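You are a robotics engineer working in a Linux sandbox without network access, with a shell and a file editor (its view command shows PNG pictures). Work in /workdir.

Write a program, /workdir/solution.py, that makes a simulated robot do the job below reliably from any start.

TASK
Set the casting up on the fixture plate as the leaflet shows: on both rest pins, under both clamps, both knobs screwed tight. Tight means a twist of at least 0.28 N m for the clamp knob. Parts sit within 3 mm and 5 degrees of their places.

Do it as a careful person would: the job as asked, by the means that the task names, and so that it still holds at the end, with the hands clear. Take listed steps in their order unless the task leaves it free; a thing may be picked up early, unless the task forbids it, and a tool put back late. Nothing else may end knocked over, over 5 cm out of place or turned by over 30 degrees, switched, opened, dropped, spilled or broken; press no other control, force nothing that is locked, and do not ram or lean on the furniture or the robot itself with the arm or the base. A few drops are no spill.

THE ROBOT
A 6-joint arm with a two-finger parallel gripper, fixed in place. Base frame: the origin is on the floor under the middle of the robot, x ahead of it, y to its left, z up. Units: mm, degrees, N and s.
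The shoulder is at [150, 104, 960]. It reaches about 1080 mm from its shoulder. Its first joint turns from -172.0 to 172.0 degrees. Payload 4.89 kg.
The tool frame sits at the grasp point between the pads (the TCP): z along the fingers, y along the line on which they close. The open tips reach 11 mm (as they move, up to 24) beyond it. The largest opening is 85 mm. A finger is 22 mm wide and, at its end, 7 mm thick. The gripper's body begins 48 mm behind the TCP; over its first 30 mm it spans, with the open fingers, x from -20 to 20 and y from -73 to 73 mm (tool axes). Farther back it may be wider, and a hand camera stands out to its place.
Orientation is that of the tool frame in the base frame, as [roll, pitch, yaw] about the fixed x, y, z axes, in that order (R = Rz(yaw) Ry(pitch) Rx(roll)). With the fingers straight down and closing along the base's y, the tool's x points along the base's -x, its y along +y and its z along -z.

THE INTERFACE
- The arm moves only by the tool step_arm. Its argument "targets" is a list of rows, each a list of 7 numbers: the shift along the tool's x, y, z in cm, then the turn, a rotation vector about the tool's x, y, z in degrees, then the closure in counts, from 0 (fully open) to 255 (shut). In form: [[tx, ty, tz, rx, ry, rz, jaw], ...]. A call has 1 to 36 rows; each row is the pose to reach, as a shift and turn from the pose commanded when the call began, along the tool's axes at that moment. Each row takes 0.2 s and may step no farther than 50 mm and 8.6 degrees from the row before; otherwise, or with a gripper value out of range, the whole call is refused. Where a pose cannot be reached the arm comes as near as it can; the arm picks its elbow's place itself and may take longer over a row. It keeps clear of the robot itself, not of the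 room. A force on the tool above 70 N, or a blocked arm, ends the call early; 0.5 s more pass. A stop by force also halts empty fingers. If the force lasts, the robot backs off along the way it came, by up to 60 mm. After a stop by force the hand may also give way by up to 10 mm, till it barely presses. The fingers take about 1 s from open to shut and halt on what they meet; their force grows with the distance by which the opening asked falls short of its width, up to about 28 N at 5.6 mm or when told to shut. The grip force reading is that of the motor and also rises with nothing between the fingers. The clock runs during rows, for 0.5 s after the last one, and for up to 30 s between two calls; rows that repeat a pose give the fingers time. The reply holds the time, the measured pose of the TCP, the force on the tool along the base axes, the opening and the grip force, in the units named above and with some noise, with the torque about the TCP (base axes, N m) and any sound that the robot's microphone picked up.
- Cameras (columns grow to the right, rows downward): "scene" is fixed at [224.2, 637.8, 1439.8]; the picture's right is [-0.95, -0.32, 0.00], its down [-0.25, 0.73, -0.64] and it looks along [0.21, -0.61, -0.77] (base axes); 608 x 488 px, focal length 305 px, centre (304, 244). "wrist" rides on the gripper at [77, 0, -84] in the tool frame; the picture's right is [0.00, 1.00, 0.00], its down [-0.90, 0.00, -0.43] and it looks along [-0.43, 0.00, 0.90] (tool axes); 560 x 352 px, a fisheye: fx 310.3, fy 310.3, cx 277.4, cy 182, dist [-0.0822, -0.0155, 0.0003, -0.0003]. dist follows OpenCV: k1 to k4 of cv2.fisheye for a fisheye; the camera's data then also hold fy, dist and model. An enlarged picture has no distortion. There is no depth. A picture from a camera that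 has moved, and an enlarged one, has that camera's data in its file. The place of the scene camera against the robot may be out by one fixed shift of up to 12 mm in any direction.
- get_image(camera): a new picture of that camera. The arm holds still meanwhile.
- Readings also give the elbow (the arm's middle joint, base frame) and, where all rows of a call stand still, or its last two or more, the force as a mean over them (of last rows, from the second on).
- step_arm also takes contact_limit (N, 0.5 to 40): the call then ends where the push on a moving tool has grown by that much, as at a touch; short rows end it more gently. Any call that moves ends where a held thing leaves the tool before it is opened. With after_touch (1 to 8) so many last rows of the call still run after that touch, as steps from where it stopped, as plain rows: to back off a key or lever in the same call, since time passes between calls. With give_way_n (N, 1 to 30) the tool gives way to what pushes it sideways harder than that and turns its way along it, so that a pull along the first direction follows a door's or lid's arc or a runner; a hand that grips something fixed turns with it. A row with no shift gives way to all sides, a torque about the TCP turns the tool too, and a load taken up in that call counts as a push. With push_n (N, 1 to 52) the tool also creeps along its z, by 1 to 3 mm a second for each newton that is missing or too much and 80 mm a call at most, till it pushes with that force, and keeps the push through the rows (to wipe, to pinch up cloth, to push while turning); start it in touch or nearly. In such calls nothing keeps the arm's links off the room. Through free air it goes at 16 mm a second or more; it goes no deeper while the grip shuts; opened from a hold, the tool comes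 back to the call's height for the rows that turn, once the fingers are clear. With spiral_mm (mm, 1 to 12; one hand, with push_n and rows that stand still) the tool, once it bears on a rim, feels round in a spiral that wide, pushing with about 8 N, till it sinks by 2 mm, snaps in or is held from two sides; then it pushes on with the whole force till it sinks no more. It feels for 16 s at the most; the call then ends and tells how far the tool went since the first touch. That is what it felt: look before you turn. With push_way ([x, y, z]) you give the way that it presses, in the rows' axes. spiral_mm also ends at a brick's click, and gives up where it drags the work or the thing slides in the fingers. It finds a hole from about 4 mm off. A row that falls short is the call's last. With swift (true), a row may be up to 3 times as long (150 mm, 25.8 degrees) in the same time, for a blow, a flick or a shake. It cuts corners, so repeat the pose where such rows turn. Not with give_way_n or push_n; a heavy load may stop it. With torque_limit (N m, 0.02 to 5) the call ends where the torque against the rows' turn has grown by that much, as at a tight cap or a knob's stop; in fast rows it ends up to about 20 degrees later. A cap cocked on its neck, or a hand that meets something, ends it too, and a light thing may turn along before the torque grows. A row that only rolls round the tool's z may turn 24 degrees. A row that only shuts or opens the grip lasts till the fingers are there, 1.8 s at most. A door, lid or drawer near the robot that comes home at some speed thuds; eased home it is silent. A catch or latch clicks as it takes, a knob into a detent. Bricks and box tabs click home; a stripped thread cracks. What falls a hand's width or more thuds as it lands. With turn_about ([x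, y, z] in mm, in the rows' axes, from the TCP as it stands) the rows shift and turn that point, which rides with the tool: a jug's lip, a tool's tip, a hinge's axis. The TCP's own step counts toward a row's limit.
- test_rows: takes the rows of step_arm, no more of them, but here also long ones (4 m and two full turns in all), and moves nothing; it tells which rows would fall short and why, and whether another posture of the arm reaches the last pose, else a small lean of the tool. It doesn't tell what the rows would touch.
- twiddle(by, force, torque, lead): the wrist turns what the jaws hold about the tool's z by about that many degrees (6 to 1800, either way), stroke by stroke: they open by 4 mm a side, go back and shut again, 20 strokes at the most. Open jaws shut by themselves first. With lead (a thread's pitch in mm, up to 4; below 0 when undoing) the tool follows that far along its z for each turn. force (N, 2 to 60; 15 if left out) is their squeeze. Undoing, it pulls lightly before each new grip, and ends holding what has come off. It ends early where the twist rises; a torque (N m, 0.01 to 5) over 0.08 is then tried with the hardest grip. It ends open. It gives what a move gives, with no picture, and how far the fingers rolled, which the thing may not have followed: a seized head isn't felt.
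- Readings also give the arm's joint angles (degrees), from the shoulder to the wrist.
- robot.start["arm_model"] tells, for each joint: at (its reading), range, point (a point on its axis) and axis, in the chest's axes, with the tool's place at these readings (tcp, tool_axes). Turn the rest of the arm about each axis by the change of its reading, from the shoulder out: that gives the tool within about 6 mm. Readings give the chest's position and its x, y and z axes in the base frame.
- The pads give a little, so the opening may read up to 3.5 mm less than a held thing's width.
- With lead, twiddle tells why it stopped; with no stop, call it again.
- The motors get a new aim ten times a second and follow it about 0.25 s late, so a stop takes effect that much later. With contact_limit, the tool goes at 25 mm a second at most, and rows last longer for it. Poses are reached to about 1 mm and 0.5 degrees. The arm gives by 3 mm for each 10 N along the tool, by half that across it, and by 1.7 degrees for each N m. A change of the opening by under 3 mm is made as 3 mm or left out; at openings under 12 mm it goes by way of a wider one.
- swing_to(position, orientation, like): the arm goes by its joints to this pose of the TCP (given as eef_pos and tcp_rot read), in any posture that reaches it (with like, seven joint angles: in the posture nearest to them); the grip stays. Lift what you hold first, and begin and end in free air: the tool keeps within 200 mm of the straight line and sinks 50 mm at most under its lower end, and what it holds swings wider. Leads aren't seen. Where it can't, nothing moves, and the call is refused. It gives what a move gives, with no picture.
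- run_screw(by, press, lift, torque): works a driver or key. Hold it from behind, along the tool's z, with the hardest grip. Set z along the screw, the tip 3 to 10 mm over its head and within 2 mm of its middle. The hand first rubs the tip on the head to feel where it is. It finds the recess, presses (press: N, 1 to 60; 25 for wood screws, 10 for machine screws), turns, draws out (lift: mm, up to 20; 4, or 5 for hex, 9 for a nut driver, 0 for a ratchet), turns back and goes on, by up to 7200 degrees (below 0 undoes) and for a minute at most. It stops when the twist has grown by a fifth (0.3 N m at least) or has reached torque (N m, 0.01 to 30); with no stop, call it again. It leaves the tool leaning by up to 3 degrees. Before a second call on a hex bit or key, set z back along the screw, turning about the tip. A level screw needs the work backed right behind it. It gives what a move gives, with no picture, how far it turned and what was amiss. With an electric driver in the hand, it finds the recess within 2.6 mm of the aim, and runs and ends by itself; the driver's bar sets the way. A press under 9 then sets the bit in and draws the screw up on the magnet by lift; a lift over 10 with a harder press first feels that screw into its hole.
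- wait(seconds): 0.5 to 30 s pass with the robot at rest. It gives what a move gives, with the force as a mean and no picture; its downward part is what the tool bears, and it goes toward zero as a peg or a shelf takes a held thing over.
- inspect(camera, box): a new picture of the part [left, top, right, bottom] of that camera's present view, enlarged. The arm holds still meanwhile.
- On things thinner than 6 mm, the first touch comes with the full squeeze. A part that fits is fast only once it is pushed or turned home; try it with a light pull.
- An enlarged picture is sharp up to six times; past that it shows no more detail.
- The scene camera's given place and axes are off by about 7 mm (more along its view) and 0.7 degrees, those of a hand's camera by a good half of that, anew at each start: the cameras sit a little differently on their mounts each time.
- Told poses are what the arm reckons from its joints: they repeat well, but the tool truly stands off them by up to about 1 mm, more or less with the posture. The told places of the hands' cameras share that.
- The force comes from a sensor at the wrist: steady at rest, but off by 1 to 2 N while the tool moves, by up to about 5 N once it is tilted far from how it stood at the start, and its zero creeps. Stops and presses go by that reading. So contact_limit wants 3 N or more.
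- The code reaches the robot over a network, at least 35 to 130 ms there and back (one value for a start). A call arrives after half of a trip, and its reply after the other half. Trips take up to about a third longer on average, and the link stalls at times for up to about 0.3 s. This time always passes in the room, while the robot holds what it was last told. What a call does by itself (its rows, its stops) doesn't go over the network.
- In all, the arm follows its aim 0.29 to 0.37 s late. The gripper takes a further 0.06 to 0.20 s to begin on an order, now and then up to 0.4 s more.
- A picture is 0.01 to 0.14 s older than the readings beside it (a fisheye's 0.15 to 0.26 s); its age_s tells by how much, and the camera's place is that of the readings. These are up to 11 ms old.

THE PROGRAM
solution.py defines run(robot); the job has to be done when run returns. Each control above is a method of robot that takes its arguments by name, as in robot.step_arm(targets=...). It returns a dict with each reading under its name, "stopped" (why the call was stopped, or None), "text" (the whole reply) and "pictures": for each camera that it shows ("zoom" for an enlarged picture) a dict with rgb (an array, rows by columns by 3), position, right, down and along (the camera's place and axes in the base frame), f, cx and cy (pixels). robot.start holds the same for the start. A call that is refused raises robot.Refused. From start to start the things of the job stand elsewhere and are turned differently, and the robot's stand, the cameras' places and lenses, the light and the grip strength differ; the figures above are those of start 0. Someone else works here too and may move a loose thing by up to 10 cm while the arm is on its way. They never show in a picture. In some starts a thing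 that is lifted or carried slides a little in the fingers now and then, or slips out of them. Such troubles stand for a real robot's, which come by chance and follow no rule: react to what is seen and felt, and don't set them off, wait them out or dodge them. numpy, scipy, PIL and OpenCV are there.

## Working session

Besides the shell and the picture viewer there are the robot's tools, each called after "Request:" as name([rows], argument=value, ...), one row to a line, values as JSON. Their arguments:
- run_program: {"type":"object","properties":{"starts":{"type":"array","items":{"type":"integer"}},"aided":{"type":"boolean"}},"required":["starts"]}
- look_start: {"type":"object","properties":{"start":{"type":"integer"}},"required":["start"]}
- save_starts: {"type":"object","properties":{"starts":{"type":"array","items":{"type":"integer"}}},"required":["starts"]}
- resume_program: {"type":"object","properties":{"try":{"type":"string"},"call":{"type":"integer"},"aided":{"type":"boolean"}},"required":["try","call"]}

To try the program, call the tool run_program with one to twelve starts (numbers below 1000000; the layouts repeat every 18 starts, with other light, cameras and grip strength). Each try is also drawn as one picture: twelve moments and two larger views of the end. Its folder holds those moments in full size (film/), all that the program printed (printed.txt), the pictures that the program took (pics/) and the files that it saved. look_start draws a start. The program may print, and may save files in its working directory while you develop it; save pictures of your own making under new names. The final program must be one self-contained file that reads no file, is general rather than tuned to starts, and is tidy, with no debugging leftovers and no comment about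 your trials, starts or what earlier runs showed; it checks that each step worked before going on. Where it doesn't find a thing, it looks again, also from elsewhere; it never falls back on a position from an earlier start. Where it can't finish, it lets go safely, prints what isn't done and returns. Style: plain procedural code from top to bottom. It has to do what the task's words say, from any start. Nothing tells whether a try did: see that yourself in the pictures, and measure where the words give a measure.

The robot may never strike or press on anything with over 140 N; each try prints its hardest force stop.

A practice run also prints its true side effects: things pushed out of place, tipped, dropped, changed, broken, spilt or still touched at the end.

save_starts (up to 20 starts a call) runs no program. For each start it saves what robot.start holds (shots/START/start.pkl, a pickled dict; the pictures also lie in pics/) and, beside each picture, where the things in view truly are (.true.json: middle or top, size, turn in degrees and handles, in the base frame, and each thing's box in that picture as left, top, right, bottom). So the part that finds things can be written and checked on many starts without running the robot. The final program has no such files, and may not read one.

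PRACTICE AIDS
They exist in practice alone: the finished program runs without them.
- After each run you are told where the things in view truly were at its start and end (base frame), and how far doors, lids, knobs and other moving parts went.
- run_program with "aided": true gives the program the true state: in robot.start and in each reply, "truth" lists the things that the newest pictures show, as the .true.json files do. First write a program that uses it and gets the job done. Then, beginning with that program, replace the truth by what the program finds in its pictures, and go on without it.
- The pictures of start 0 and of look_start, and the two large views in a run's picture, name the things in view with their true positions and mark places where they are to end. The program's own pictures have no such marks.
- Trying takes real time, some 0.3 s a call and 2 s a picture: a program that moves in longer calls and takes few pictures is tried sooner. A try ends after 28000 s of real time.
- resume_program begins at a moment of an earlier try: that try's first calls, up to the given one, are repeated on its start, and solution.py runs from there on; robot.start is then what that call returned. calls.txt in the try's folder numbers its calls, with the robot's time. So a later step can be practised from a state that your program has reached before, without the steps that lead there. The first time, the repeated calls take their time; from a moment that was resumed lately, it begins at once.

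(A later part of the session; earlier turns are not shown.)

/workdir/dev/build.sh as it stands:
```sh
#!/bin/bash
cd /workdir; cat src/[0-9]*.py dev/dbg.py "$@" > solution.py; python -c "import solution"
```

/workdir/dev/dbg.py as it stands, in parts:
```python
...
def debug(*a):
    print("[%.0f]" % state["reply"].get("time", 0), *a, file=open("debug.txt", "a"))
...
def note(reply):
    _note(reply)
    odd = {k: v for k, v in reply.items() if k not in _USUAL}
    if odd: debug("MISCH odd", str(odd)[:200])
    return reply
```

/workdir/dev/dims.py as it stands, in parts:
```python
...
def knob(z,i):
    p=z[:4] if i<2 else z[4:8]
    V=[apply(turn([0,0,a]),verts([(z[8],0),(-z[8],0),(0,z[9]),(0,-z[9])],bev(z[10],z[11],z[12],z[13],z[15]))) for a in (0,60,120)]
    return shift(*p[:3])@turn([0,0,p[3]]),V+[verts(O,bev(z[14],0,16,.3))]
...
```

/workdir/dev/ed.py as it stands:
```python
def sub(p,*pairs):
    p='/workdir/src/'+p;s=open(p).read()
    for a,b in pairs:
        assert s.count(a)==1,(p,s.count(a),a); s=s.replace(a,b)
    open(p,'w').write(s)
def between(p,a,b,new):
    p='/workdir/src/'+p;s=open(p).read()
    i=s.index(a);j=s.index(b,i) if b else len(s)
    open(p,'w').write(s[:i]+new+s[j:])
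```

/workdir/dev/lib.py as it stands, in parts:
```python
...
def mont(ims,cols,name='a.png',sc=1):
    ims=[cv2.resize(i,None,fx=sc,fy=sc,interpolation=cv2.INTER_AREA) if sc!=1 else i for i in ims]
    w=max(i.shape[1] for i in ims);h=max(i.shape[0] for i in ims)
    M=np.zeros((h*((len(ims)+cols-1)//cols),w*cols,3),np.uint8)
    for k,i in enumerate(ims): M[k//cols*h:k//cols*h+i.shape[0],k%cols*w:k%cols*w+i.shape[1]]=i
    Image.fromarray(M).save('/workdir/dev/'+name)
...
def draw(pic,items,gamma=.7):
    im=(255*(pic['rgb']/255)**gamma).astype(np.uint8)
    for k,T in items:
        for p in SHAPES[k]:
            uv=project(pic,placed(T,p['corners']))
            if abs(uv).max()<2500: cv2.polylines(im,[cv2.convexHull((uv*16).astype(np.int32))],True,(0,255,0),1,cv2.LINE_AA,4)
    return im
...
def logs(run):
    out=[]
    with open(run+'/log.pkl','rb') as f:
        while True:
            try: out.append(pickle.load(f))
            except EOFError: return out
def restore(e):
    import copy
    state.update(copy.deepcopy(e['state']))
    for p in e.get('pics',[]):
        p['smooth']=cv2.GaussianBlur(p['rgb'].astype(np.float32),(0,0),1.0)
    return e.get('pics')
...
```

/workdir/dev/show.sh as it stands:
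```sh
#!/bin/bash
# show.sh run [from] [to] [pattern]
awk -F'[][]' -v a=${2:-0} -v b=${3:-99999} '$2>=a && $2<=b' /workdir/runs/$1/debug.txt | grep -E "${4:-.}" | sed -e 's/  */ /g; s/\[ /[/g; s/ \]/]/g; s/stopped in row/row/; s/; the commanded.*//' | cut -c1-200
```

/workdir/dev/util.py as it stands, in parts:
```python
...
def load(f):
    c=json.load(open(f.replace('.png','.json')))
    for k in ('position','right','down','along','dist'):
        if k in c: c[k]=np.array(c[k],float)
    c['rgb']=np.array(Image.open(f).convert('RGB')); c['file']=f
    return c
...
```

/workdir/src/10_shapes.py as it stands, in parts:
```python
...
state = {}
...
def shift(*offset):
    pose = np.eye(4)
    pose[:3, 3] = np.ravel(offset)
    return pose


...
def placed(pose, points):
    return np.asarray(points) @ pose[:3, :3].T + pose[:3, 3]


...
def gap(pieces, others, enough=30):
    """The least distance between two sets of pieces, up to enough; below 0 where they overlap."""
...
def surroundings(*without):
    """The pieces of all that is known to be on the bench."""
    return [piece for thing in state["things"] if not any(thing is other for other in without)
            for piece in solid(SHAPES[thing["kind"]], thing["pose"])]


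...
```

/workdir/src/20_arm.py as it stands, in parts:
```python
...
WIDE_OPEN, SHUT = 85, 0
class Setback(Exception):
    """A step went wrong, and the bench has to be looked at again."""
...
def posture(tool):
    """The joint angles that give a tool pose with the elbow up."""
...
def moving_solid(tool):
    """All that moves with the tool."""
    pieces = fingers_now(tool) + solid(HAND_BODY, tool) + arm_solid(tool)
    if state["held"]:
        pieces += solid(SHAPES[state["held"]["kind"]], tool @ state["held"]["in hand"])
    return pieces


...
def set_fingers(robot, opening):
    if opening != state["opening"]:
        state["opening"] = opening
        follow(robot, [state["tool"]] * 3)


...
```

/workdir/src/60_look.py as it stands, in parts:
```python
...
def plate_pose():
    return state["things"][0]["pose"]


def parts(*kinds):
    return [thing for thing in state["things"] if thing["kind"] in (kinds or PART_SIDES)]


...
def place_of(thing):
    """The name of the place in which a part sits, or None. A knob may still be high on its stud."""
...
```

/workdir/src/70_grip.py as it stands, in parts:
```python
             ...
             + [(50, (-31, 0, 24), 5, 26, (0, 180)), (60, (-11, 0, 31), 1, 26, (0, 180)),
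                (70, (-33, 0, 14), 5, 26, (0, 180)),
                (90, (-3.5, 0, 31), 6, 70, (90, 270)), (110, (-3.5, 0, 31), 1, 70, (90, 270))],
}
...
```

```bash
cd /workdir/dev && python - <<'E'
from ed import *
sub('70_grip.py',('''                (70, (-33, 0, 14), 5, 26, (0, 180)),
                (90, (-3.5, 0, 31), 6, 70, (90, 270)), (110, (-3.5, 0, 31), 1, 70, (90, 270))],''','''                (70, (-33, 0, 14), 5, 26, (0, 180)), (90, (-3.5, 0, 31), 6, 70, (90, 270)),
                (110, (-3.5, 0, 31), 1, 70, (90, 270)), (180, (-33, 0, 11), 6, 11, (90, 270))],'''))
E
python t_plan.py "[137]"; sed -i 's/if k not in _USUAL}/if k not in _USUAL and not k.startswith("row")}/' dbg.py
cat > m_drop.py <<'E'
_travel = travel
_dropped = {}
def tighten(robot, knob, place): knob["stages done"] = 3
def travel(robot, target):
    held = state["held"]
    if held:
        rng = state.setdefault("rng", np.random.default_rng(int(abs(plate_pose()[0, 3]) * 1000)))
        n = sum(bool(place_of(t)) for t in parts())
        if n not in _dropped:
            _dropped[n] = 1
            global follow
            real = follow
            def cut(robot, poses, **k):
                return real(robot, poses[:max(1, int(rng.uniform(0, 1) * (len(poses) - 2)))], **k)
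            follow = cut
            try: _travel(robot, target)
            finally: follow = real
            debug("MISCH drop", held["kind"], placed(inv(plate_pose()), (state["tool"] @ held["in hand"])[:3, 3]).round())
            set_fingers(robot, min(85, state["reply"]["grip_width"] + 8))
            set_fingers(robot, SHUT)
            raise Setback("dropped")
    _travel(robot, target)
E
./build.sh dev/m_drop.py
```

```text
137 ok  clamp 90 270 [233. -31.] 801 90(w11 l11/11) 5(w70 l33/56) 0(w26 l4/0) 3s
```

Request:
run_program(starts=[54,55,56,57,58,59,60,61], aided=true)

```text
start 54: the program ran to its end; ended at 6069 s after 2247 calls; force stops 0; side effects: none; picture: runs/016_start54/film.png
truly, at the start (base frame, mm): bearing casting middle [321.0, 446.0, 764.0], turned 50.0 degrees; rest pin middle [413.0, 518.0, 766.0], turned 55.0 degrees; heel clamp middle [651.0, 62.0, 757.0], turned 101.0 degrees; rest pin middle [390.0, 438.0, 766.0], turned 42.0 degrees; heel clamp middle [719.0, 374.0, 757.0], turned -140.0 degrees; clamp knob middle [904.0, 224.0, 762.0], turned -121.0 degrees; clamp knob middle [749.0, 126.0, 762.0], turned -95.0 degrees
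truly, at the end (base frame, mm): bearing casting middle [597.0, 315.0, 793.0], turned -42.0 degrees; rest pin middle [625.0, 290.0, 773.0], turned 5.0 degrees; heel clamp middle [651.0, 62.0, 757.0], turned 101.0 degrees; rest pin middle [569.0, 341.0, 773.0], turned -36.0 degrees; heel clamp middle [719.0, 374.0, 757.0], turned -140.0 degrees; clamp knob middle [904.0, 224.0, 762.0], turned -121.0 degrees; clamp knob middle [749.0, 126.0, 762.0], turned -95.0 degrees; leaflet middle [778.0, 533.0, 882.0], turned -41.0 degrees
Setback: dropped
Setback: dropped
Setback: dropped
Setback: no loose pin was found
Setback: the hand can't get at the pin
Setback: no loose pin was found
Setback: no loose pin was found
Setback: no loose pin was found
Setback: no loose pin was found
Setback: the hand can't get at the pin
Setback: no loose pin was found
Setback: no loose pin was found
Setback: no loose pin was found
Setback: no loose pin was found
Not done: the first rest pin isn't in its place; the second rest pin isn't in its place; the first clamp isn't in its place; the second clamp isn't in its place; the first knob isn't in its place; the second knob isn't in its place

start 55: the program ran to its end; ended at 1490 s after 696 calls; force stops 0; side effects: none; picture: runs/016_start55/film.png
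truly, at the start (base frame, mm): bearing casting middle [48.0, 771.0, 754.0], turned 4.0 degrees; rest pin middle [-66.0, 588.0, 756.0], turned -163.0 degrees; heel clamp middle [358.0, 805.0, 747.0], turned -158.0 degrees; rest pin middle [97.0, 717.0, 756.0], turned 106.0 degrees; heel clamp middle [462.0, 531.0, 747.0], turned 128.0 degrees; clamp knob middle [148.0, 566.0, 753.0], turned -89.0 degrees; clamp knob middle [216.0, 797.0, 753.0], turned -62.0 degrees
truly, at the end (base frame, mm): bearing casting middle [108.0, 650.0, 784.0], turned 11.0 degrees; rest pin middle [145.0, 658.0, 764.0], turned 29.0 degrees; heel clamp middle [184.0, 666.0, 778.0], turned 11.0 degrees; rest pin middle [70.0, 644.0, 764.0], turned 41.0 degrees; heel clamp middle [30.0, 637.0, 778.0], turned -169.0 degrees; clamp knob middle [181.0, 664.0, 817.0], turned 140.0 degrees; clamp knob middle [33.0, 637.0, 817.0], turned -130.0 degrees; leaflet middle [9.0, 920.0, 872.0], turned 13.0 degrees
Setback: dropped
Setback: dropped
Setback: dropped
Setback: dropped
Setback: dropped
Setback: dropped
Setback: dropped
Setback: the knob is no longer where it was
The casting is clamped and both knobs are tight.

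start 56: the program ran to its end; ended at 7039 s after 2612 calls; force stops 0; side effects: none; picture: runs/016_start56/film.png
truly, at the start (base frame, mm): bearing casting middle [457.0, 628.0, 748.0], turned -149.0 degrees; rest pin middle [478.0, 328.0, 750.0], turned 161.0 degrees; heel clamp middle [742.0, 30.0, 740.0], turned 68.0 degrees; rest pin middle [601.0, 436.0, 750.0], turned 163.0 degrees; heel clamp middle [774.0, 322.0, 740.0], turned 3.0 degrees; clamp knob middle [660.0, 118.0, 746.0], turned 1.0 degrees; clamp knob middle [921.0, 112.0, 746.0], turned 169.0 degrees
truly, at the end (base frame, mm): bearing casting middle [658.0, 290.0, 777.0], turned 131.0 degrees; rest pin middle [684.0, 261.0, 757.0], turned 123.0 degrees; heel clamp middle [742.0, 30.0, 740.0], turned 68.0 degrees; rest pin middle [633.0, 318.0, 757.0], turned 54.0 degrees; heel clamp middle [774.0, 322.0, 740.0], turned 3.0 degrees; clamp knob middle [660.0, 118.0, 746.0], turned 1.0 degrees; clamp knob middle [921.0, 112.0, 746.0], turned 169.0 degrees; leaflet middle [876.0, 482.0, 865.0], turned -51.0 degrees
Setback: dropped
Setback: dropped
Setback: dropped
Setback: no loose pin was found
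Setback: no loose pin was found
Setback: no loose pin was found
Setback: no loose pin was found
Setback: no loose pin was found
Setback: no loose pin was found
Setback: no loose pin was found
Setback: no loose pin was found
Setback: no loose pin was found
Setback: no loose pin was found
Setback: no loose pin was found
Not done: the first rest pin isn't in its place; the second rest pin isn't in its place; the first clamp isn't in its place; the second clamp isn't in its place; the first knob isn't in its place; the second knob isn't in its place

start 57: the program ran to its end; ended at 4074 s after 1583 calls; force stops 0; side effects: fx knob0 is still touched; picture: runs/016_start57/film.png
truly, at the start (base frame, mm): bearing casting middle [60.0, 608.0, 753.0], turned -128.0 degrees; rest pin middle [131.0, 869.0, 755.0], turned -116.0 degrees; heel clamp middle [395.0, 354.0, 746.0], turned 60.0 degrees; rest pin middle [451.0, 674.0, 755.0], turned -101.0 degrees; heel clamp middle [480.0, 455.0, 746.0], turned -84.0 degrees; clamp knob middle [143.0, 584.0, 752.0], turned -90.0 degrees; clamp knob middle [328.0, 709.0, 752.0], turned -141.0 degrees
truly, at the end (base frame, mm): bearing casting middle [323.0, 578.0, 782.0], turned 169.0 degrees; rest pin middle [286.0, 585.0, 762.0], turned 99.0 degrees; heel clamp middle [246.0, 591.0, 777.0], turned 169.0 degrees; rest pin middle [360.0, 570.0, 762.0], turned 81.0 degrees; heel clamp middle [400.0, 564.0, 777.0], turned -10.0 degrees; clamp knob middle [249.0, 591.0, 816.0], turned 150.0 degrees; leaflet middle [394.0, 869.0, 871.0], turned -19.0 degrees
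Setback: stopped in row 5: the held thing left the tool; the commanded pose is now the measured one
Setback: dropped
Setback: stopped in row 7: the held thing left the tool; the commanded pose is now the measured one
Setback: dropped
Setback: the casting is no longer where it was
Setback: stopped in row 8: the held thing left the tool; the commanded pose is now the measured one
Setback: dropped
Setback: dropped
Setback: the part has turned too far in the fingers
Setback: dropped
Setback: no loose knob was found
Setback: no loose knob was found
Setback: no loose knob was found
Setback: no loose knob was found
Not done: the second knob isn't in its place; the first knob isn't tight

start 58: the program ran to its end; ended at 2062 s after 908 calls; force stops 0; side effects: none; picture: runs/016_start58/film.png
truly, at the start (base frame, mm): bearing casting middle [294.0, 765.0, 753.0], turned 124.0 degrees; rest pin middle [327.0, 500.0, 755.0], turned -51.0 degrees; heel clamp middle [794.0, 457.0, 746.0], turned -105.0 degrees; rest pin middle [585.0, 475.0, 750.0], turned -17.0 degrees; heel clamp middle [684.0, 363.0, 757.0], turned 3.0 degrees; clamp knob middle [627.0, 444.0, 751.0], turned -1.0 degrees; clamp knob middle [519.0, 526.0, 751.0], turned -119.0 degrees; leaflet middle [619.0, 662.0, 871.0], turned -42.0 degrees
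truly, at the end (base frame, mm): bearing casting middle [480.0, 434.0, 782.0], turned -42.0 degrees; heel clamp middle [539.0, 382.0, 777.0], turned -42.0 degrees; rest pin middle [508.0, 409.0, 762.0], turned -91.0 degrees; heel clamp middle [421.0, 487.0, 777.0], turned 138.0 degrees; clamp knob middle [536.0, 384.0, 815.0], turned 58.0 degrees; clamp knob middle [424.0, 484.0, 815.0], turned 178.0 degrees; leaflet middle [620.0, 664.0, 871.0], turned -43.0 degrees
Setback: dropped
Setback: stopped in row 5: the held thing left the tool; the commanded pose is now the measured one
Setback: stopped in row 7: the held thing left the tool; the commanded pose is now the measured one
Setback: stopped in row 14: the held thing left the tool; the commanded pose is now the measured one
Setback: stopped in row 6: the held thing left the tool; the commanded pose is now the measured one
Setback: dropped
Setback: dropped
Setback: dropped
Setback: dropped
Setback: dropped
The casting is clamped and both knobs are tight.

start 59: the program ran to its end; ended at 7602 s after 2812 calls; force stops 0; side effects: none; picture: runs/016_start59/film.png
truly, at the start (base frame, mm): bearing casting middle [-11.0, 544.0, 760.0], turned -88.0 degrees; rest pin middle [-23.0, 679.0, 762.0], turned 138.0 degrees; heel clamp middle [500.0, 607.0, 753.0], turned 57.0 degrees; rest pin middle [290.0, 477.0, 762.0], turned -1.0 degrees; heel clamp middle [512.0, 709.0, 753.0], turned 56.0 degrees; clamp knob middle [408.0, 459.0, 759.0], turned 167.0 degrees; clamp knob middle [288.0, 533.0, 759.0], turned -77.0 degrees
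truly, at the end (base frame, mm): bearing casting middle [248.0, 636.0, 789.0], turned -176.0 degrees; rest pin middle [210.0, 633.0, 769.0], turned 80.0 degrees; heel clamp middle [500.0, 607.0, 753.0], turned 57.0 degrees; heel clamp middle [512.0, 709.0, 753.0], turned 56.0 degrees; clamp knob middle [408.0, 459.0, 759.0], turned 167.0 degrees; clamp knob middle [288.0, 533.0, 759.0], turned -77.0 degrees; leaflet middle [337.0, 921.0, 878.0], turned 19.0 degrees
Setback: dropped
Setback: dropped
Setback: dropped
Setback: no loose pin was found
Setback: no loose pin was found
Setback: no loose pin was found
Setback: no loose pin was found
Setback: no loose pin was found
Setback: no loose pin was found
Setback: no loose pin was found
Setback: no loose pin was found
Setback: no loose pin was found
Setback: no loose pin was found
Setback: no loose pin was found
Not done: the first rest pin isn't in its place; the second rest pin isn't in its place; the first clamp isn't in its place; the second clamp isn't in its place; the first knob isn't in its place; the second knob isn't in its place

start 60: the program ran to its end; ended at 2000 s after 868 calls; force stops 0; side effects: none; picture: runs/016_start60/film.png
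truly, at the start (base frame, mm): bearing casting middle [707.0, 112.0, 746.0], turned 53.0 degrees; rest pin middle [796.0, 57.0, 748.0], turned 164.0 degrees; heel clamp middle [729.0, -167.0, 748.0], turned 39.0 degrees; rest pin middle [627.0, -77.0, 748.0], turned -46.0 degrees; heel clamp middle [627.0, -577.0, 739.0], turned 1.0 degrees; clamp knob middle [777.0, -458.0, 745.0], turned 102.0 degrees; clamp knob middle [639.0, -511.0, 745.0], turned 96.0 degrees
truly, at the end (base frame, mm): bearing casting middle [644.0, -248.0, 775.0], turned -89.0 degrees; rest pin middle [645.0, -286.0, 755.0], turned -161.0 degrees; heel clamp middle [643.0, -169.0, 770.0], turned 91.0 degrees; heel clamp middle [645.0, -326.0, 770.0], turned -89.0 degrees; clamp knob middle [643.0, -173.0, 809.0], turned -19.0 degrees; clamp knob middle [645.0, -323.0, 809.0], turned -19.0 degrees; leaflet middle [952.0, -224.0, 864.0], turned -89.0 degrees
Setback: dropped
Setback: dropped
Setback: stopped in row 5: the held thing left the tool; the commanded pose is now the measured one
Setback: stopped in row 9: the held thing left the tool; the commanded pose is now the measured one
Setback: the casting is no longer where it was
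Setback: the part in the hand doesn't look as it should
Setback: dropped
Setback: dropped
Setback: the part has turned too far in the fingers
Setback: stopped in row 8: the held thing left the tool; the commanded pose is now the measured one
Setback: dropped
Setback: dropped
The casting is clamped and both knobs are tight.

start 61: the program ran to its end; ended at 2676 s after 1158 calls; force stops 0; side effects: none; picture: runs/016_start61/film.png
truly, at the start (base frame, mm): bearing casting middle [39.0, 635.0, 763.0], turned -177.0 degrees; rest pin middle [76.0, 761.0, 765.0], turned -41.0 degrees; heel clamp middle [557.0, 481.0, 756.0], turned -3.0 degrees; rest pin middle [107.0, 485.0, 765.0], turned 23.0 degrees; heel clamp middle [575.0, 622.0, 767.0], turned -26.0 degrees; clamp knob middle [262.0, 728.0, 762.0], turned 50.0 degrees; clamp knob middle [387.0, 741.0, 762.0], turned -91.0 degrees
truly, at the end (base frame, mm): bearing casting middle [343.0, 635.0, 792.0], turned -179.0 degrees; heel clamp middle [557.0, 481.0, 756.0], turned -3.0 degrees; rest pin middle [381.0, 635.0, 772.0], turned -17.0 degrees; heel clamp middle [575.0, 622.0, 767.0], turned -26.0 degrees; clamp knob middle [262.0, 728.0, 762.0], turned 50.0 degrees; clamp knob middle [387.0, 741.0, 762.0], turned -91.0 degrees; leaflet middle [263.0, 940.0, 881.0], turned -6.0 degrees
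Setback: dropped
Setback: dropped
Setback: dropped
Setback: no loose pin was found
Setback: no loose pin was found
Setback: no loose pin was found
Setback: no loose pin was found
Setback: no loose pin was found
Setback: no loose pin was found
Setback: no loose pin was found
Setback: no loose pin was found
Setback: no loose pin was found
Setback: no loose pin was found
Setback: no loose pin was found
Not done: the first rest pin isn't in its place; the second rest pin isn't in its place; the first clamp isn't in its place; the second clamp isn't in its place; the first knob isn't in its place; the second knob isn't in its place
```

```bash
cd /workdir; for s in 54 56 59 61; do echo == $s; dev/show.sh 016_start$s 0 9999 | grep -v -E "leaflet|rack|\] bar" | awk '/MISCH drop casting/{k=1} k&&n++<6' | cut -c1-140; done; echo; dev/show.sh 016_start57 0 9999 "MISCH|SETB|plan" | cut -c1-130 | head -40
```

```text
== 54
[435] MISCH drop casting [0. -1. 71.]
[439] SETBACK dropped
[467] seat pin None 0.24 [2.33 -3.83 1.41] err [-2.25 1.36 -3.7] tilt 1.4/0 9
[477] seat pin None 0.22 [1.03 -2.3 1.33] err [0.36 -0.45 -2.17] tilt 1.3/0 23
[489] examine casting [-3. -2. 17.] ('casting', 'err [-0.29 0.95 0.08] tilt 0.8/0', 0.88)
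[503] examine clamp [207. -152. -3.] ('clamp', 'err [-0.45 0.55 -0.54] tilt 23.0/23', 0.89)
== 56
[574] MISCH drop casting [-1. 1. 55.]
[578] SETBACK dropped
[605] seat pin None 0.23 [2.39 -3.98 0.67] err [-2.03 1.08 -4.33] tilt 0.7/0 42
[613] seat pin second rest pin 0.23 [0.29 -0.35 1.02] err [-0.45 -0.1 -0.7] tilt 1.0/0 42
[621] examine casting [-0. -2. 17.] ('casting', 'err [0.52 -0.87 -0.2] tilt 0.1/0', 0.94)
[632] examine clamp [249. -108. -3.] ('clamp', 'err [0.52 -0. 0.64] tilt 24.0/23', 0.83)
== 59
[604] MISCH drop casting [1. 0. 71.]
[608] SETBACK dropped
[635] seat pin first rest pin 0.22 [0.95 -1.5 0.66] err [-0.62 0.27 -1.33] tilt 0.7/0 33
[646] seat pin second rest pin 0.24 [1.21 -1.81 0.32] err [1.13 0. -1.63] tilt 0.3/0 33
[654] examine casting [-1. -2. 17.] ('casting', 'err [0.35 0.36 0.48] tilt 0.8/0', 0.93)
[664] examine clamp [249. -46. -3.] ('clamp', 'err [0.37 0.58 -0.06] tilt 23.2/23', 0.88)
== 61
[547] MISCH drop casting [0. 1. 70.]
[551] SETBACK dropped
[578] seat pin None 0.27 [3.06 -5.57 2.29] err [-3.47 -0.91 -5.72] tilt 2.3/0 1
[586] seat pin None 0.22 [1.29 -2.44 1.11] err [0.79 -0.56 -2.59] tilt 1.1/0 30
[594] examine casting [-1. -3. 17.] ('casting', 'err [-0.25 -0.78 -15.59] tilt 178.9/0', 0.91)
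[605] examine clamp [210. -155. -3.] ('clamp', 'err [0.1 -0.68 -0.65] tilt 23.1/23', 0.9)

[135] plan pin drawback 2 width 24 leans 0 0 rooms [6 36] [5.48 36.] to [-38. 0. -13.] 0
[154] MISCH odd {'row 5': 'the held thing left the tool
[154] SETBACK row 5: the held thing left the tool
[261] plan pin drawback 8 width 24 leans 1 0 rooms [6 36] [5.48 36.] to [-38. 0. -13.] 0
[314] plan pin drawback 58 width 24 leans 37 27 rooms [4.3 36.] [6 36] to [348. -220. -15.] 63
[341] MISCH drop pin [334. -204. 43.]
[345] SETBACK dropped
[459] plan pin drawback 108 width 24 leans 34 56 rooms [6 36] [6 36] to [360. -210. -20.] 0
[501] plan pin drawback 2 width 24 leans 1 0 rooms [6 36] [5.48 36.] to [38. -0. -13.] 0
[518] MISCH odd {'row 7': 'the held thing left the tool
[518] SETBACK row 7: the held thing left the tool
[630] plan pin drawback 55 width 24 leans 29 34 rooms [5.95 36.] [6 36] to [360. -210. -20.] 0
[681] plan pin drawback 6 width 24 leans 0 0 rooms [6 36] [5.48 36.] to [38. -0. -13.] 0
[712] MISCH odd {'row 12': "the force on the tool changed by as much as was asked
[726] plan casting drawback 6 width 42 leans 1 0 rooms [5.8 54.] [6 54] to [0. 0. 9.] 0
[743] MISCH drop casting [-240. -15. 70.]
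[747] SETBACK dropped
[845] plan casting drawback 36 width 42 leans 1 0 rooms [5.21 54.] [6 54] to [0. 0. 9.] 0
[859] SETBACK the casting is no longer where it was
[956] plan casting drawback 7 width 42 leans 1 0 rooms [6 54] [6 54] to [0. 0. 9.] 0
[1004] plan clamp drawback 22 width 26 leans 23 0 rooms [6 38] [6 38] to [-75. 0. 0.] 0
[1018] MISCH odd {'row 8': 'the held thing left the tool
[1018] SETBACK row 8: the held thing left the tool
[1120] plan clamp drawback 28 width 26 leans 23 0 rooms [6 38] [6 38] to [-75. 0. 0.] 0
[1146] MISCH drop clamp [-53. -12. 78.]
[1150] SETBACK dropped
[1251] plan clamp drawback 24 width 26 leans 24 0 rooms [6 38] [6 38] to [-75. 0. 0.] 0
[1303] plan clamp drawback 204 width 70 leans 34 56 rooms [6 82] [6 82] to [301. -210. -22.] 5
[1303] plan clamp drawback 96 width 70 leans 2 0 rooms [6 82] [6 82] to [321. -187. -7.] 90
[1319] MISCH drop clamp [255. -150. 15.]
[1325] SETBACK dropped
[1426] plan clamp drawback 220 width 70 leans 34 56 rooms [6 82] [6 82] to [271. -210. -22.] 5
[1450] SETBACK the part has turned too far in the fingers
[1461] MISCH odd {'row 9': "the force on the tool changed by as much as was asked
[1562] plan clamp drawback 25 width 26 leans 24 0 rooms [6 38] [6 38] to [75. -0. 0.] 0
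[1593] MISCH odd {'row 16': "the force on the tool changed by as much as was asked
[1609] plan knob drawback 2 width 36 leans 1 0 rooms [6 48] [6 48] to [-75. 0. 37.] 0
[1627] MISCH drop knob [-101. -6. 61.]
[1632] SETBACK dropped
[1634] MISCH odd {'heard': 'thud, thud'}
```

View /workdir/runs/016_start57/film.png

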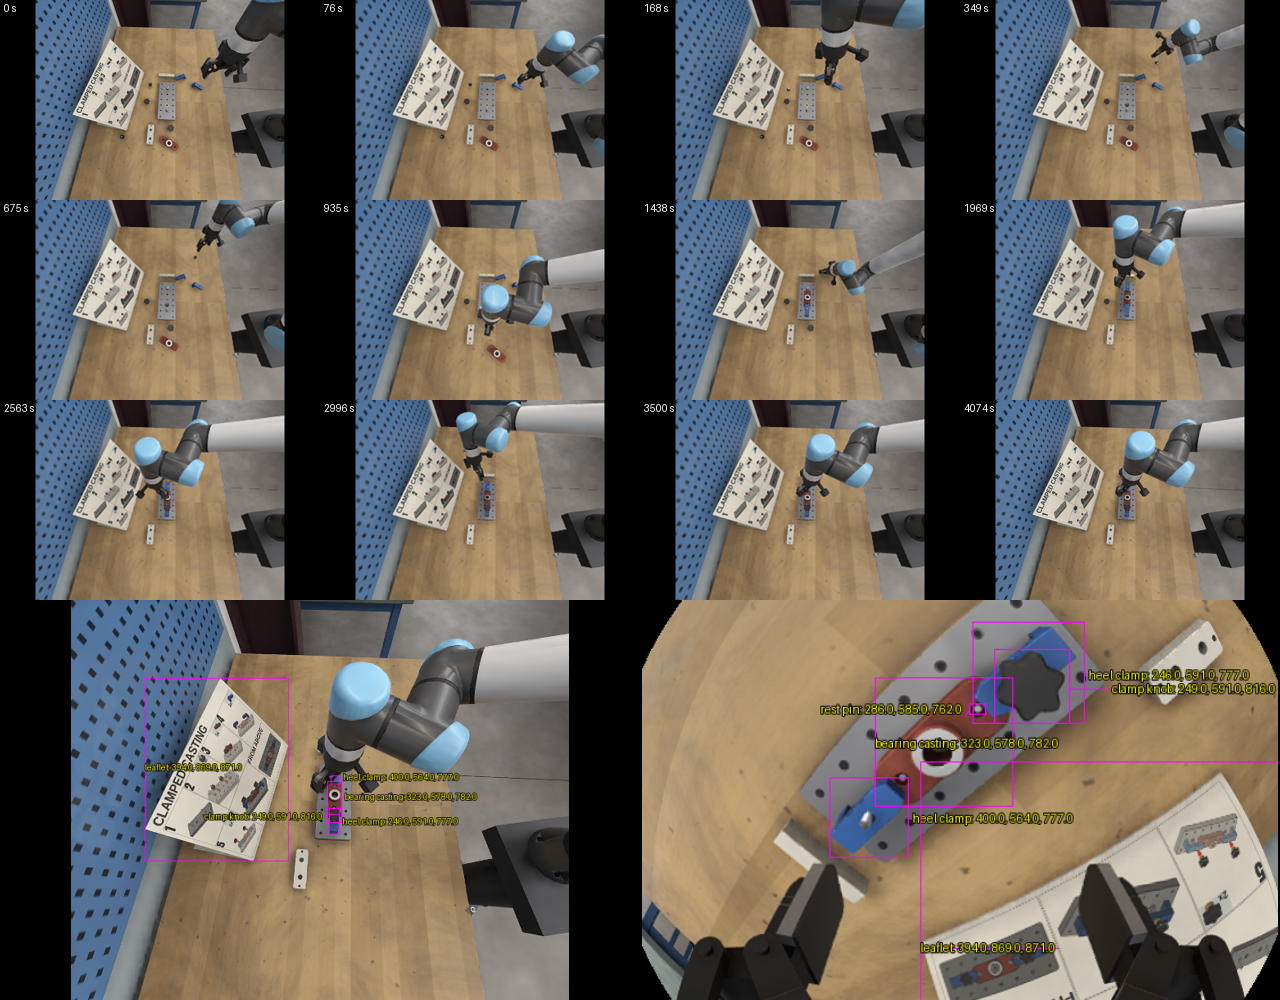

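```bash
cd /workdir; for s in 58 60; do echo == $s; dev/show.sh 016_start$s 0 9999 | grep -v -E "leaflet|rack|\] bar|odd|examine|seat" | grep -B4 -E "SETBACK (row|the part)" | cut -c1-150; done; dev/show.sh 016_start57 1426 1462 | cut -c1-150
```

```text
== 58
[319] plan pin drawback 55 width 24 leans 25 38 rooms [5.57 36.] [6 36] to [-290. -162. -15.] 63
[325] check [-0.36 0.29 -0.01 0. -0. -0.35] 0.94 err [-0.19 -0.06 0.72] tilt 126.6/127
[331] shut 23.7 [-0.07 0. -0.41]
[333] in hand pin [0.12 0.39 0.13 -0. -0.01 -0.01] 0.92 0.94 err [-0.11 -0.05 0.85] tilt 126.7/126 err [-0.54 -0.05 0.78] tilt 126.7/126
[335] SETBACK row 5: the held thing left the tool
[438] plan pin drawback 50 width 24 leans 29 34 rooms [6 36] [6 36] to [-360. -210. -20.] 0
[448] check [-0.44 -0.04 -0.01 -0.01 0.01 0.08] 0.96 err [-0.17 0.38 0.61] tilt 62.7/63
[453] shut 23.7 [-0.19 0. -0.04]
[455] in hand pin [0.13 0.16 0.14 0.01 -0.21 0.] 1.0 1.0 err [-0.11 -0.76 0.32] tilt 62.8/63 err [-0.26 -0.68 0.08] tilt 63.0/63
[462] SETBACK row 7: the held thing left the tool
--
[608] plan pin drawback 3 width 24 leans 0 0 rooms [6 36] [5.48 36.] to [38. 0. -13.] 0
[617] check [-0.36 0.31 0.01 -0. 0. 1.21] 0.97 err [-0.13 0.47 -0.15] tilt 0.2/0
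[622] shut 23.9 [0.11 0. 0.09]
[624] in hand pin [0.06 0.11 -0.02 -0.01 -0.12 -0.] 0.85 0.92 err [-0.35 0.41 -0.25] tilt 0.2/0 err [-0.47 0.35 -0.22] tilt 0.3/0
[628] SETBACK row 14: the held thing left the tool
--
[829] plan pin drawback 3 width 24 leans 0 0 rooms [6 36] [5.48 36.] to [38. 0. -13.] 0
[840] check [-0.29 0.07 -0.01 -0. 0. 0.81] 0.98 err [0.63 0.37 0.48] tilt 0.4/0
[845] shut 23.7 [-0.54 0. -0.23]
[847] in hand pin [0. 0.41 0.08 0.01 -0.03 -0.] 0.85 0.89 err [-0. 0.13 0.68] tilt 0.1/0 err [-0.41 0.16 0.6] tilt 0.1/0
[850] SETBACK row 6: the held thing left the tool
== 60
[501] plan pin drawback 53 width 24 leans 28 34 rooms [6 36] [6 36] to [120. -210. -20.] 0
[510] check [0.68 -0.07 -0.02 -0. -0. -0.2] 0.95 err [-1.05 -1.54 -1.1] tilt 61.8/62
[515] shut 24.0 [0.04 0. -0.04]
[517] in hand pin [-0.02 -0.12 0.06 -0. 0.02 -0.] 0.97 0.97 err [-0.66 -1.73 -1.] tilt 61.7/62 err [-0.54 -1.75 -1.03] tilt 61.7/62
[520] SETBACK row 5: the held thing left the tool
--
[741] plan casting drawback 7 width 42 leans 2 0 rooms [5.75 54.] [6 54] to [0. 0. 9.] 0
[748] check [0.44 -0.35 0.09 0.03 -0.01 0.01] 0.95 err [-1.21 -0.79 -0.04] tilt 1.8/0
[753] shut 41.6 [0.07 0. -0.3]
[756] in hand casting [0.07 0.16 -0.11 -0.01 0.05 0.09] 0.93 0.95 err [-1.25 -0.92 -0.02] tilt 1.6/0 err [-1.41 -0.87 0.09] tilt 1.6/0
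[758] SETBACK row 9: the held thing left the tool
--
[987] check [-0.24 0.1 -0.09 -0.08 -0.05 -0.01] 0.94 err [-1.26 -1.53 -0.94] tilt 90.0/90
[992] shut 38.0 [-0.14 0. -0.14]
[995] in hand casting [-11.77 0.75 -1.87 -0.13 53.73 0.13] 0.06 0.55 err [2.5 -6.52 10.18] tilt 90.1/22 err [0.83 -5.25 -10.66] tilt 143.8/22
[1004] in hand casting [-4.69 0.56 -0.03 -0.27 54.51 0.37] 0.23 0.53 err [-5.73 -0.29 0.96] tilt 0.1/24 err [10.37 0.28 -2.69] tilt 54.5/24
[1004] SETBACK the part in the hand doesn't look as it should
--
[1434] check [0.87 0.67 0.02 0.03 -0. -0.15] 0.57 err [-1.45 -0.68 0.08] tilt 87.3/90
[1439] shut 70.4 [0.23 0. -0.21]
[1441] in hand clamp [1.14 0.01 0.14 0.01 3.07 0.1] 0.83 0.88 err [-1.23 -1. 0.53] tilt 87.2/90 err [-1.13 -0.1 0.2] tilt 90.3/90
[1446] in hand clamp [0.43 -0.95 3.96 0.12 -0.28 -0.26] 0.26 0.83 err [-2.39 1.52 2.13] tilt 5.2/5 err [-1.62 -0.98 -0.93] tilt 4.9/5
[1446] SETBACK the part has turned too far in the fingers
--
[1578] in [-0.25 -0.38 -0.93 0.01 0.17 -0.05] [-1.3, -0.2, -1.2] 
[1591] plan knob drawback 3 width 36 leans 0 0 rooms [6 48] [6 48] to [-75. 0. 37.] 0
[1596] check [0.01 -0.33 0.02 0. -0.01 -0.08] 0.95 err [-1.59 -0.44 -0.48] tilt 0.5/0
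[1601] shut 36.0 [0.52 0. 0.01]
[1604] SETBACK row 8: the held thing left the tool
[1426] examine pin [-20. 129. -3.] ('knob', 'err [1.05 0.14 -0.48] tilt 0.5/0', 0.94)
[1426] plan clamp drawback 220 width 70 leans 34 56 rooms [6 82] [6 82] to [271. -210. -22.] 5
[1434] check [0.56 -0. 0.14 -0.05 0.06 1.07] 0.73 err [0.23 -0.56 -0.57] tilt 90.2/90
[1440] shut 70.0 [-0.41 0. -0.02]
[1442] in hand clamp [-0.6 0.07 -0.39 0.17 -0.81 -0.56] 0.9 0.97 err [0.69 -0.9 -0.8] tilt 89.8/90 err [1. -0.94 -0.38] tilt 90.6/90
[1450] in hand clamp [0.07 -0.28 -0. 0.1 -0.13 -0.16] 0.96 0.97 err [-0.06 -0.38 0.37] tilt 4.9/6 err [-0.29 -0.18 0.46] tilt 4.8/6
[1450] SETBACK the part has turned too far in the fingers
[1461] MISCH odd {'row 9': "the force on the tool changed by as much as was asked
```

```bash
cd /workdir/dev; cat > t_leaf.py <<'E'
from lib import *
for r in sys.argv[1:]:
    last=None
    for e in logs(r):
        for t in e['state'].get('truth',[]):
            if t['name']=='leaflet':
                c=np.r_[t['centre'],t['yaw']]
                if last is not None and abs(c-last[1]).max()>.25: print(r,last[0],e['state']['reply']['time'],c-last[1])
                last=(e['state']['reply']['time'],c)
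E
python t_leaf.py ../runs/015_* ../runs/016_start58 ../runs/016_start60 ../runs/016_start55; python - <<'E'
from lib import *
for r,t in(('57',1450),('60',1446)):
    e=[e for e in logs('../runs/016_start'+r) if e['tag']=='hand' and e['state']['reply']['time']<t+1][-1]
    restore(e);print(posture(state['tool']),posture(shift(0,0,-6)@state['tool']),state['reply']['joint angles'])
import pickle
s=pickle.load(open(glob.glob('../shots/*/start.pkl')[0],'rb'));print(s['arm_model']['range'])
E
```

```text
../runs/016_start58 1901.0 1908.8 [ 1.  2.  0. -1.]
[ -0.28  46.18   0.   132.88 213.68  40.99 138.74] [ -0.28  47.29   0.   132.59 214.5   40.99 138.74] [-0.3, 46.2, 0.0, 132.8, 213.7, 41.0, 138.8]
[-72.15  46.04   0.   121.87 214.61  77.53  -4.59] [-72.15  46.98   0.   121.65 215.32  77.53  -4.59] [-72.1, 46.0, 0.0, 121.8, 214.5, 77.5, -4.6]
[[-170.0, 170.0], [-95.0, 112.0], [0.0, 0.0], [2.0, 164.0], [-66.0, 273.0], [-170.0, 170.0], [-175.0, 175.0]]
```

```bash
cd /workdir/dev; ./show.sh 016_start58 1870 1930 | cut -c1-160; awk '$2>1890 && $2<1912' ../runs/016_start58/calls.txt; python - <<'E'
from lib import *
L=logs('../runs/016_start58')
ims=[]
for e in L:
    t=e['state']['reply']['time']
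    if 1880<t<1925:
        ps=restore(e);print(t,e['tag'],[t['kind'] for t in state['things']],placed(inv(plate_pose()),state['tool'][:3,3]),gap(moving_solid(state['tool']),surroundings(),99))
        if e['tag']=='wide' or 1900<t<1910: ims+=[draw(p,[(t['kind'],t['pose']) for t in parts('leaflet')]) for p in ps]
mont(ims,3,sc=.8)
E
```

```text
[1876] examine pin [113. 31. 17.] None
[1892] examine pin [-81. 136. -3.] ('knob', 'err [-0.13 0.19 0.28] tilt 179.7/180', 0.84)
[1892] plan knob drawback 183 width 36 leans 45 45 rooms [4 44] [6 48] to [324. -230. 0.] 90
[1901] check [0.2 0.01 0. 0.01 -0. -0.] 0.85 err [-0.13 0.19 0.28] tilt 179.7/180
[1906] shut 36.0 [-0.02 0. 0.2]
[1909] in hand knob [-0.77 0.35 0.58 -0.02 -0.2 0.02] 0.79 0.9 err [0.33 0.97 -0.55] tilt 179.7/180 err [0.72 0.89 -1.5] tilt 179.6/180
[1918] in hand knob [0.1 -0.08 0.09 -0.03 -0.76 0.06] 0.89 0.96 err [0.89 0.55 0.01] tilt 89.9/90 err [0.92 0.48 0.05] tilt 89.1/90
[1922] down -0.51 [0.8, -1.0, 4.6] 
828 1891.6 s step_arm
829 1891.7 s inspect
830 1897.7 s step_arm
831 1901.0 s step_arm
832 1901.2 s inspect
833 1904.6 s step_arm
834 1906.4 s step_arm
835 1908.8 s step_arm
836 1908.9 s inspect
1891.6 examine ['plate', 'pin', 'pin', 'casting', 'clamp', 'clamp', 'knob', 'leaflet', 'rack', 'bar'] [-113.06  133.76  118.64] 46.512998724539784
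1901.0 check ['plate', 'pin', 'pin', 'casting', 'clamp', 'clamp', 'knob', 'leaflet', 'rack', 'bar', 'knob'] [-36.87 122.71  38.44] 27.20215484802833
1908.8 hand ['plate', 'pin', 'pin', 'casting', 'clamp', 'clamp', 'knob', 'leaflet', 'rack', 'bar'] [-65.37 138.73  35.84] 16.578927684447933
1917.9 hand ['plate', 'pin', 'pin', 'casting', 'clamp', 'clamp', 'knob', 'leaflet', 'rack', 'bar'] [ 323.89 -230.57   33.44] 99
```

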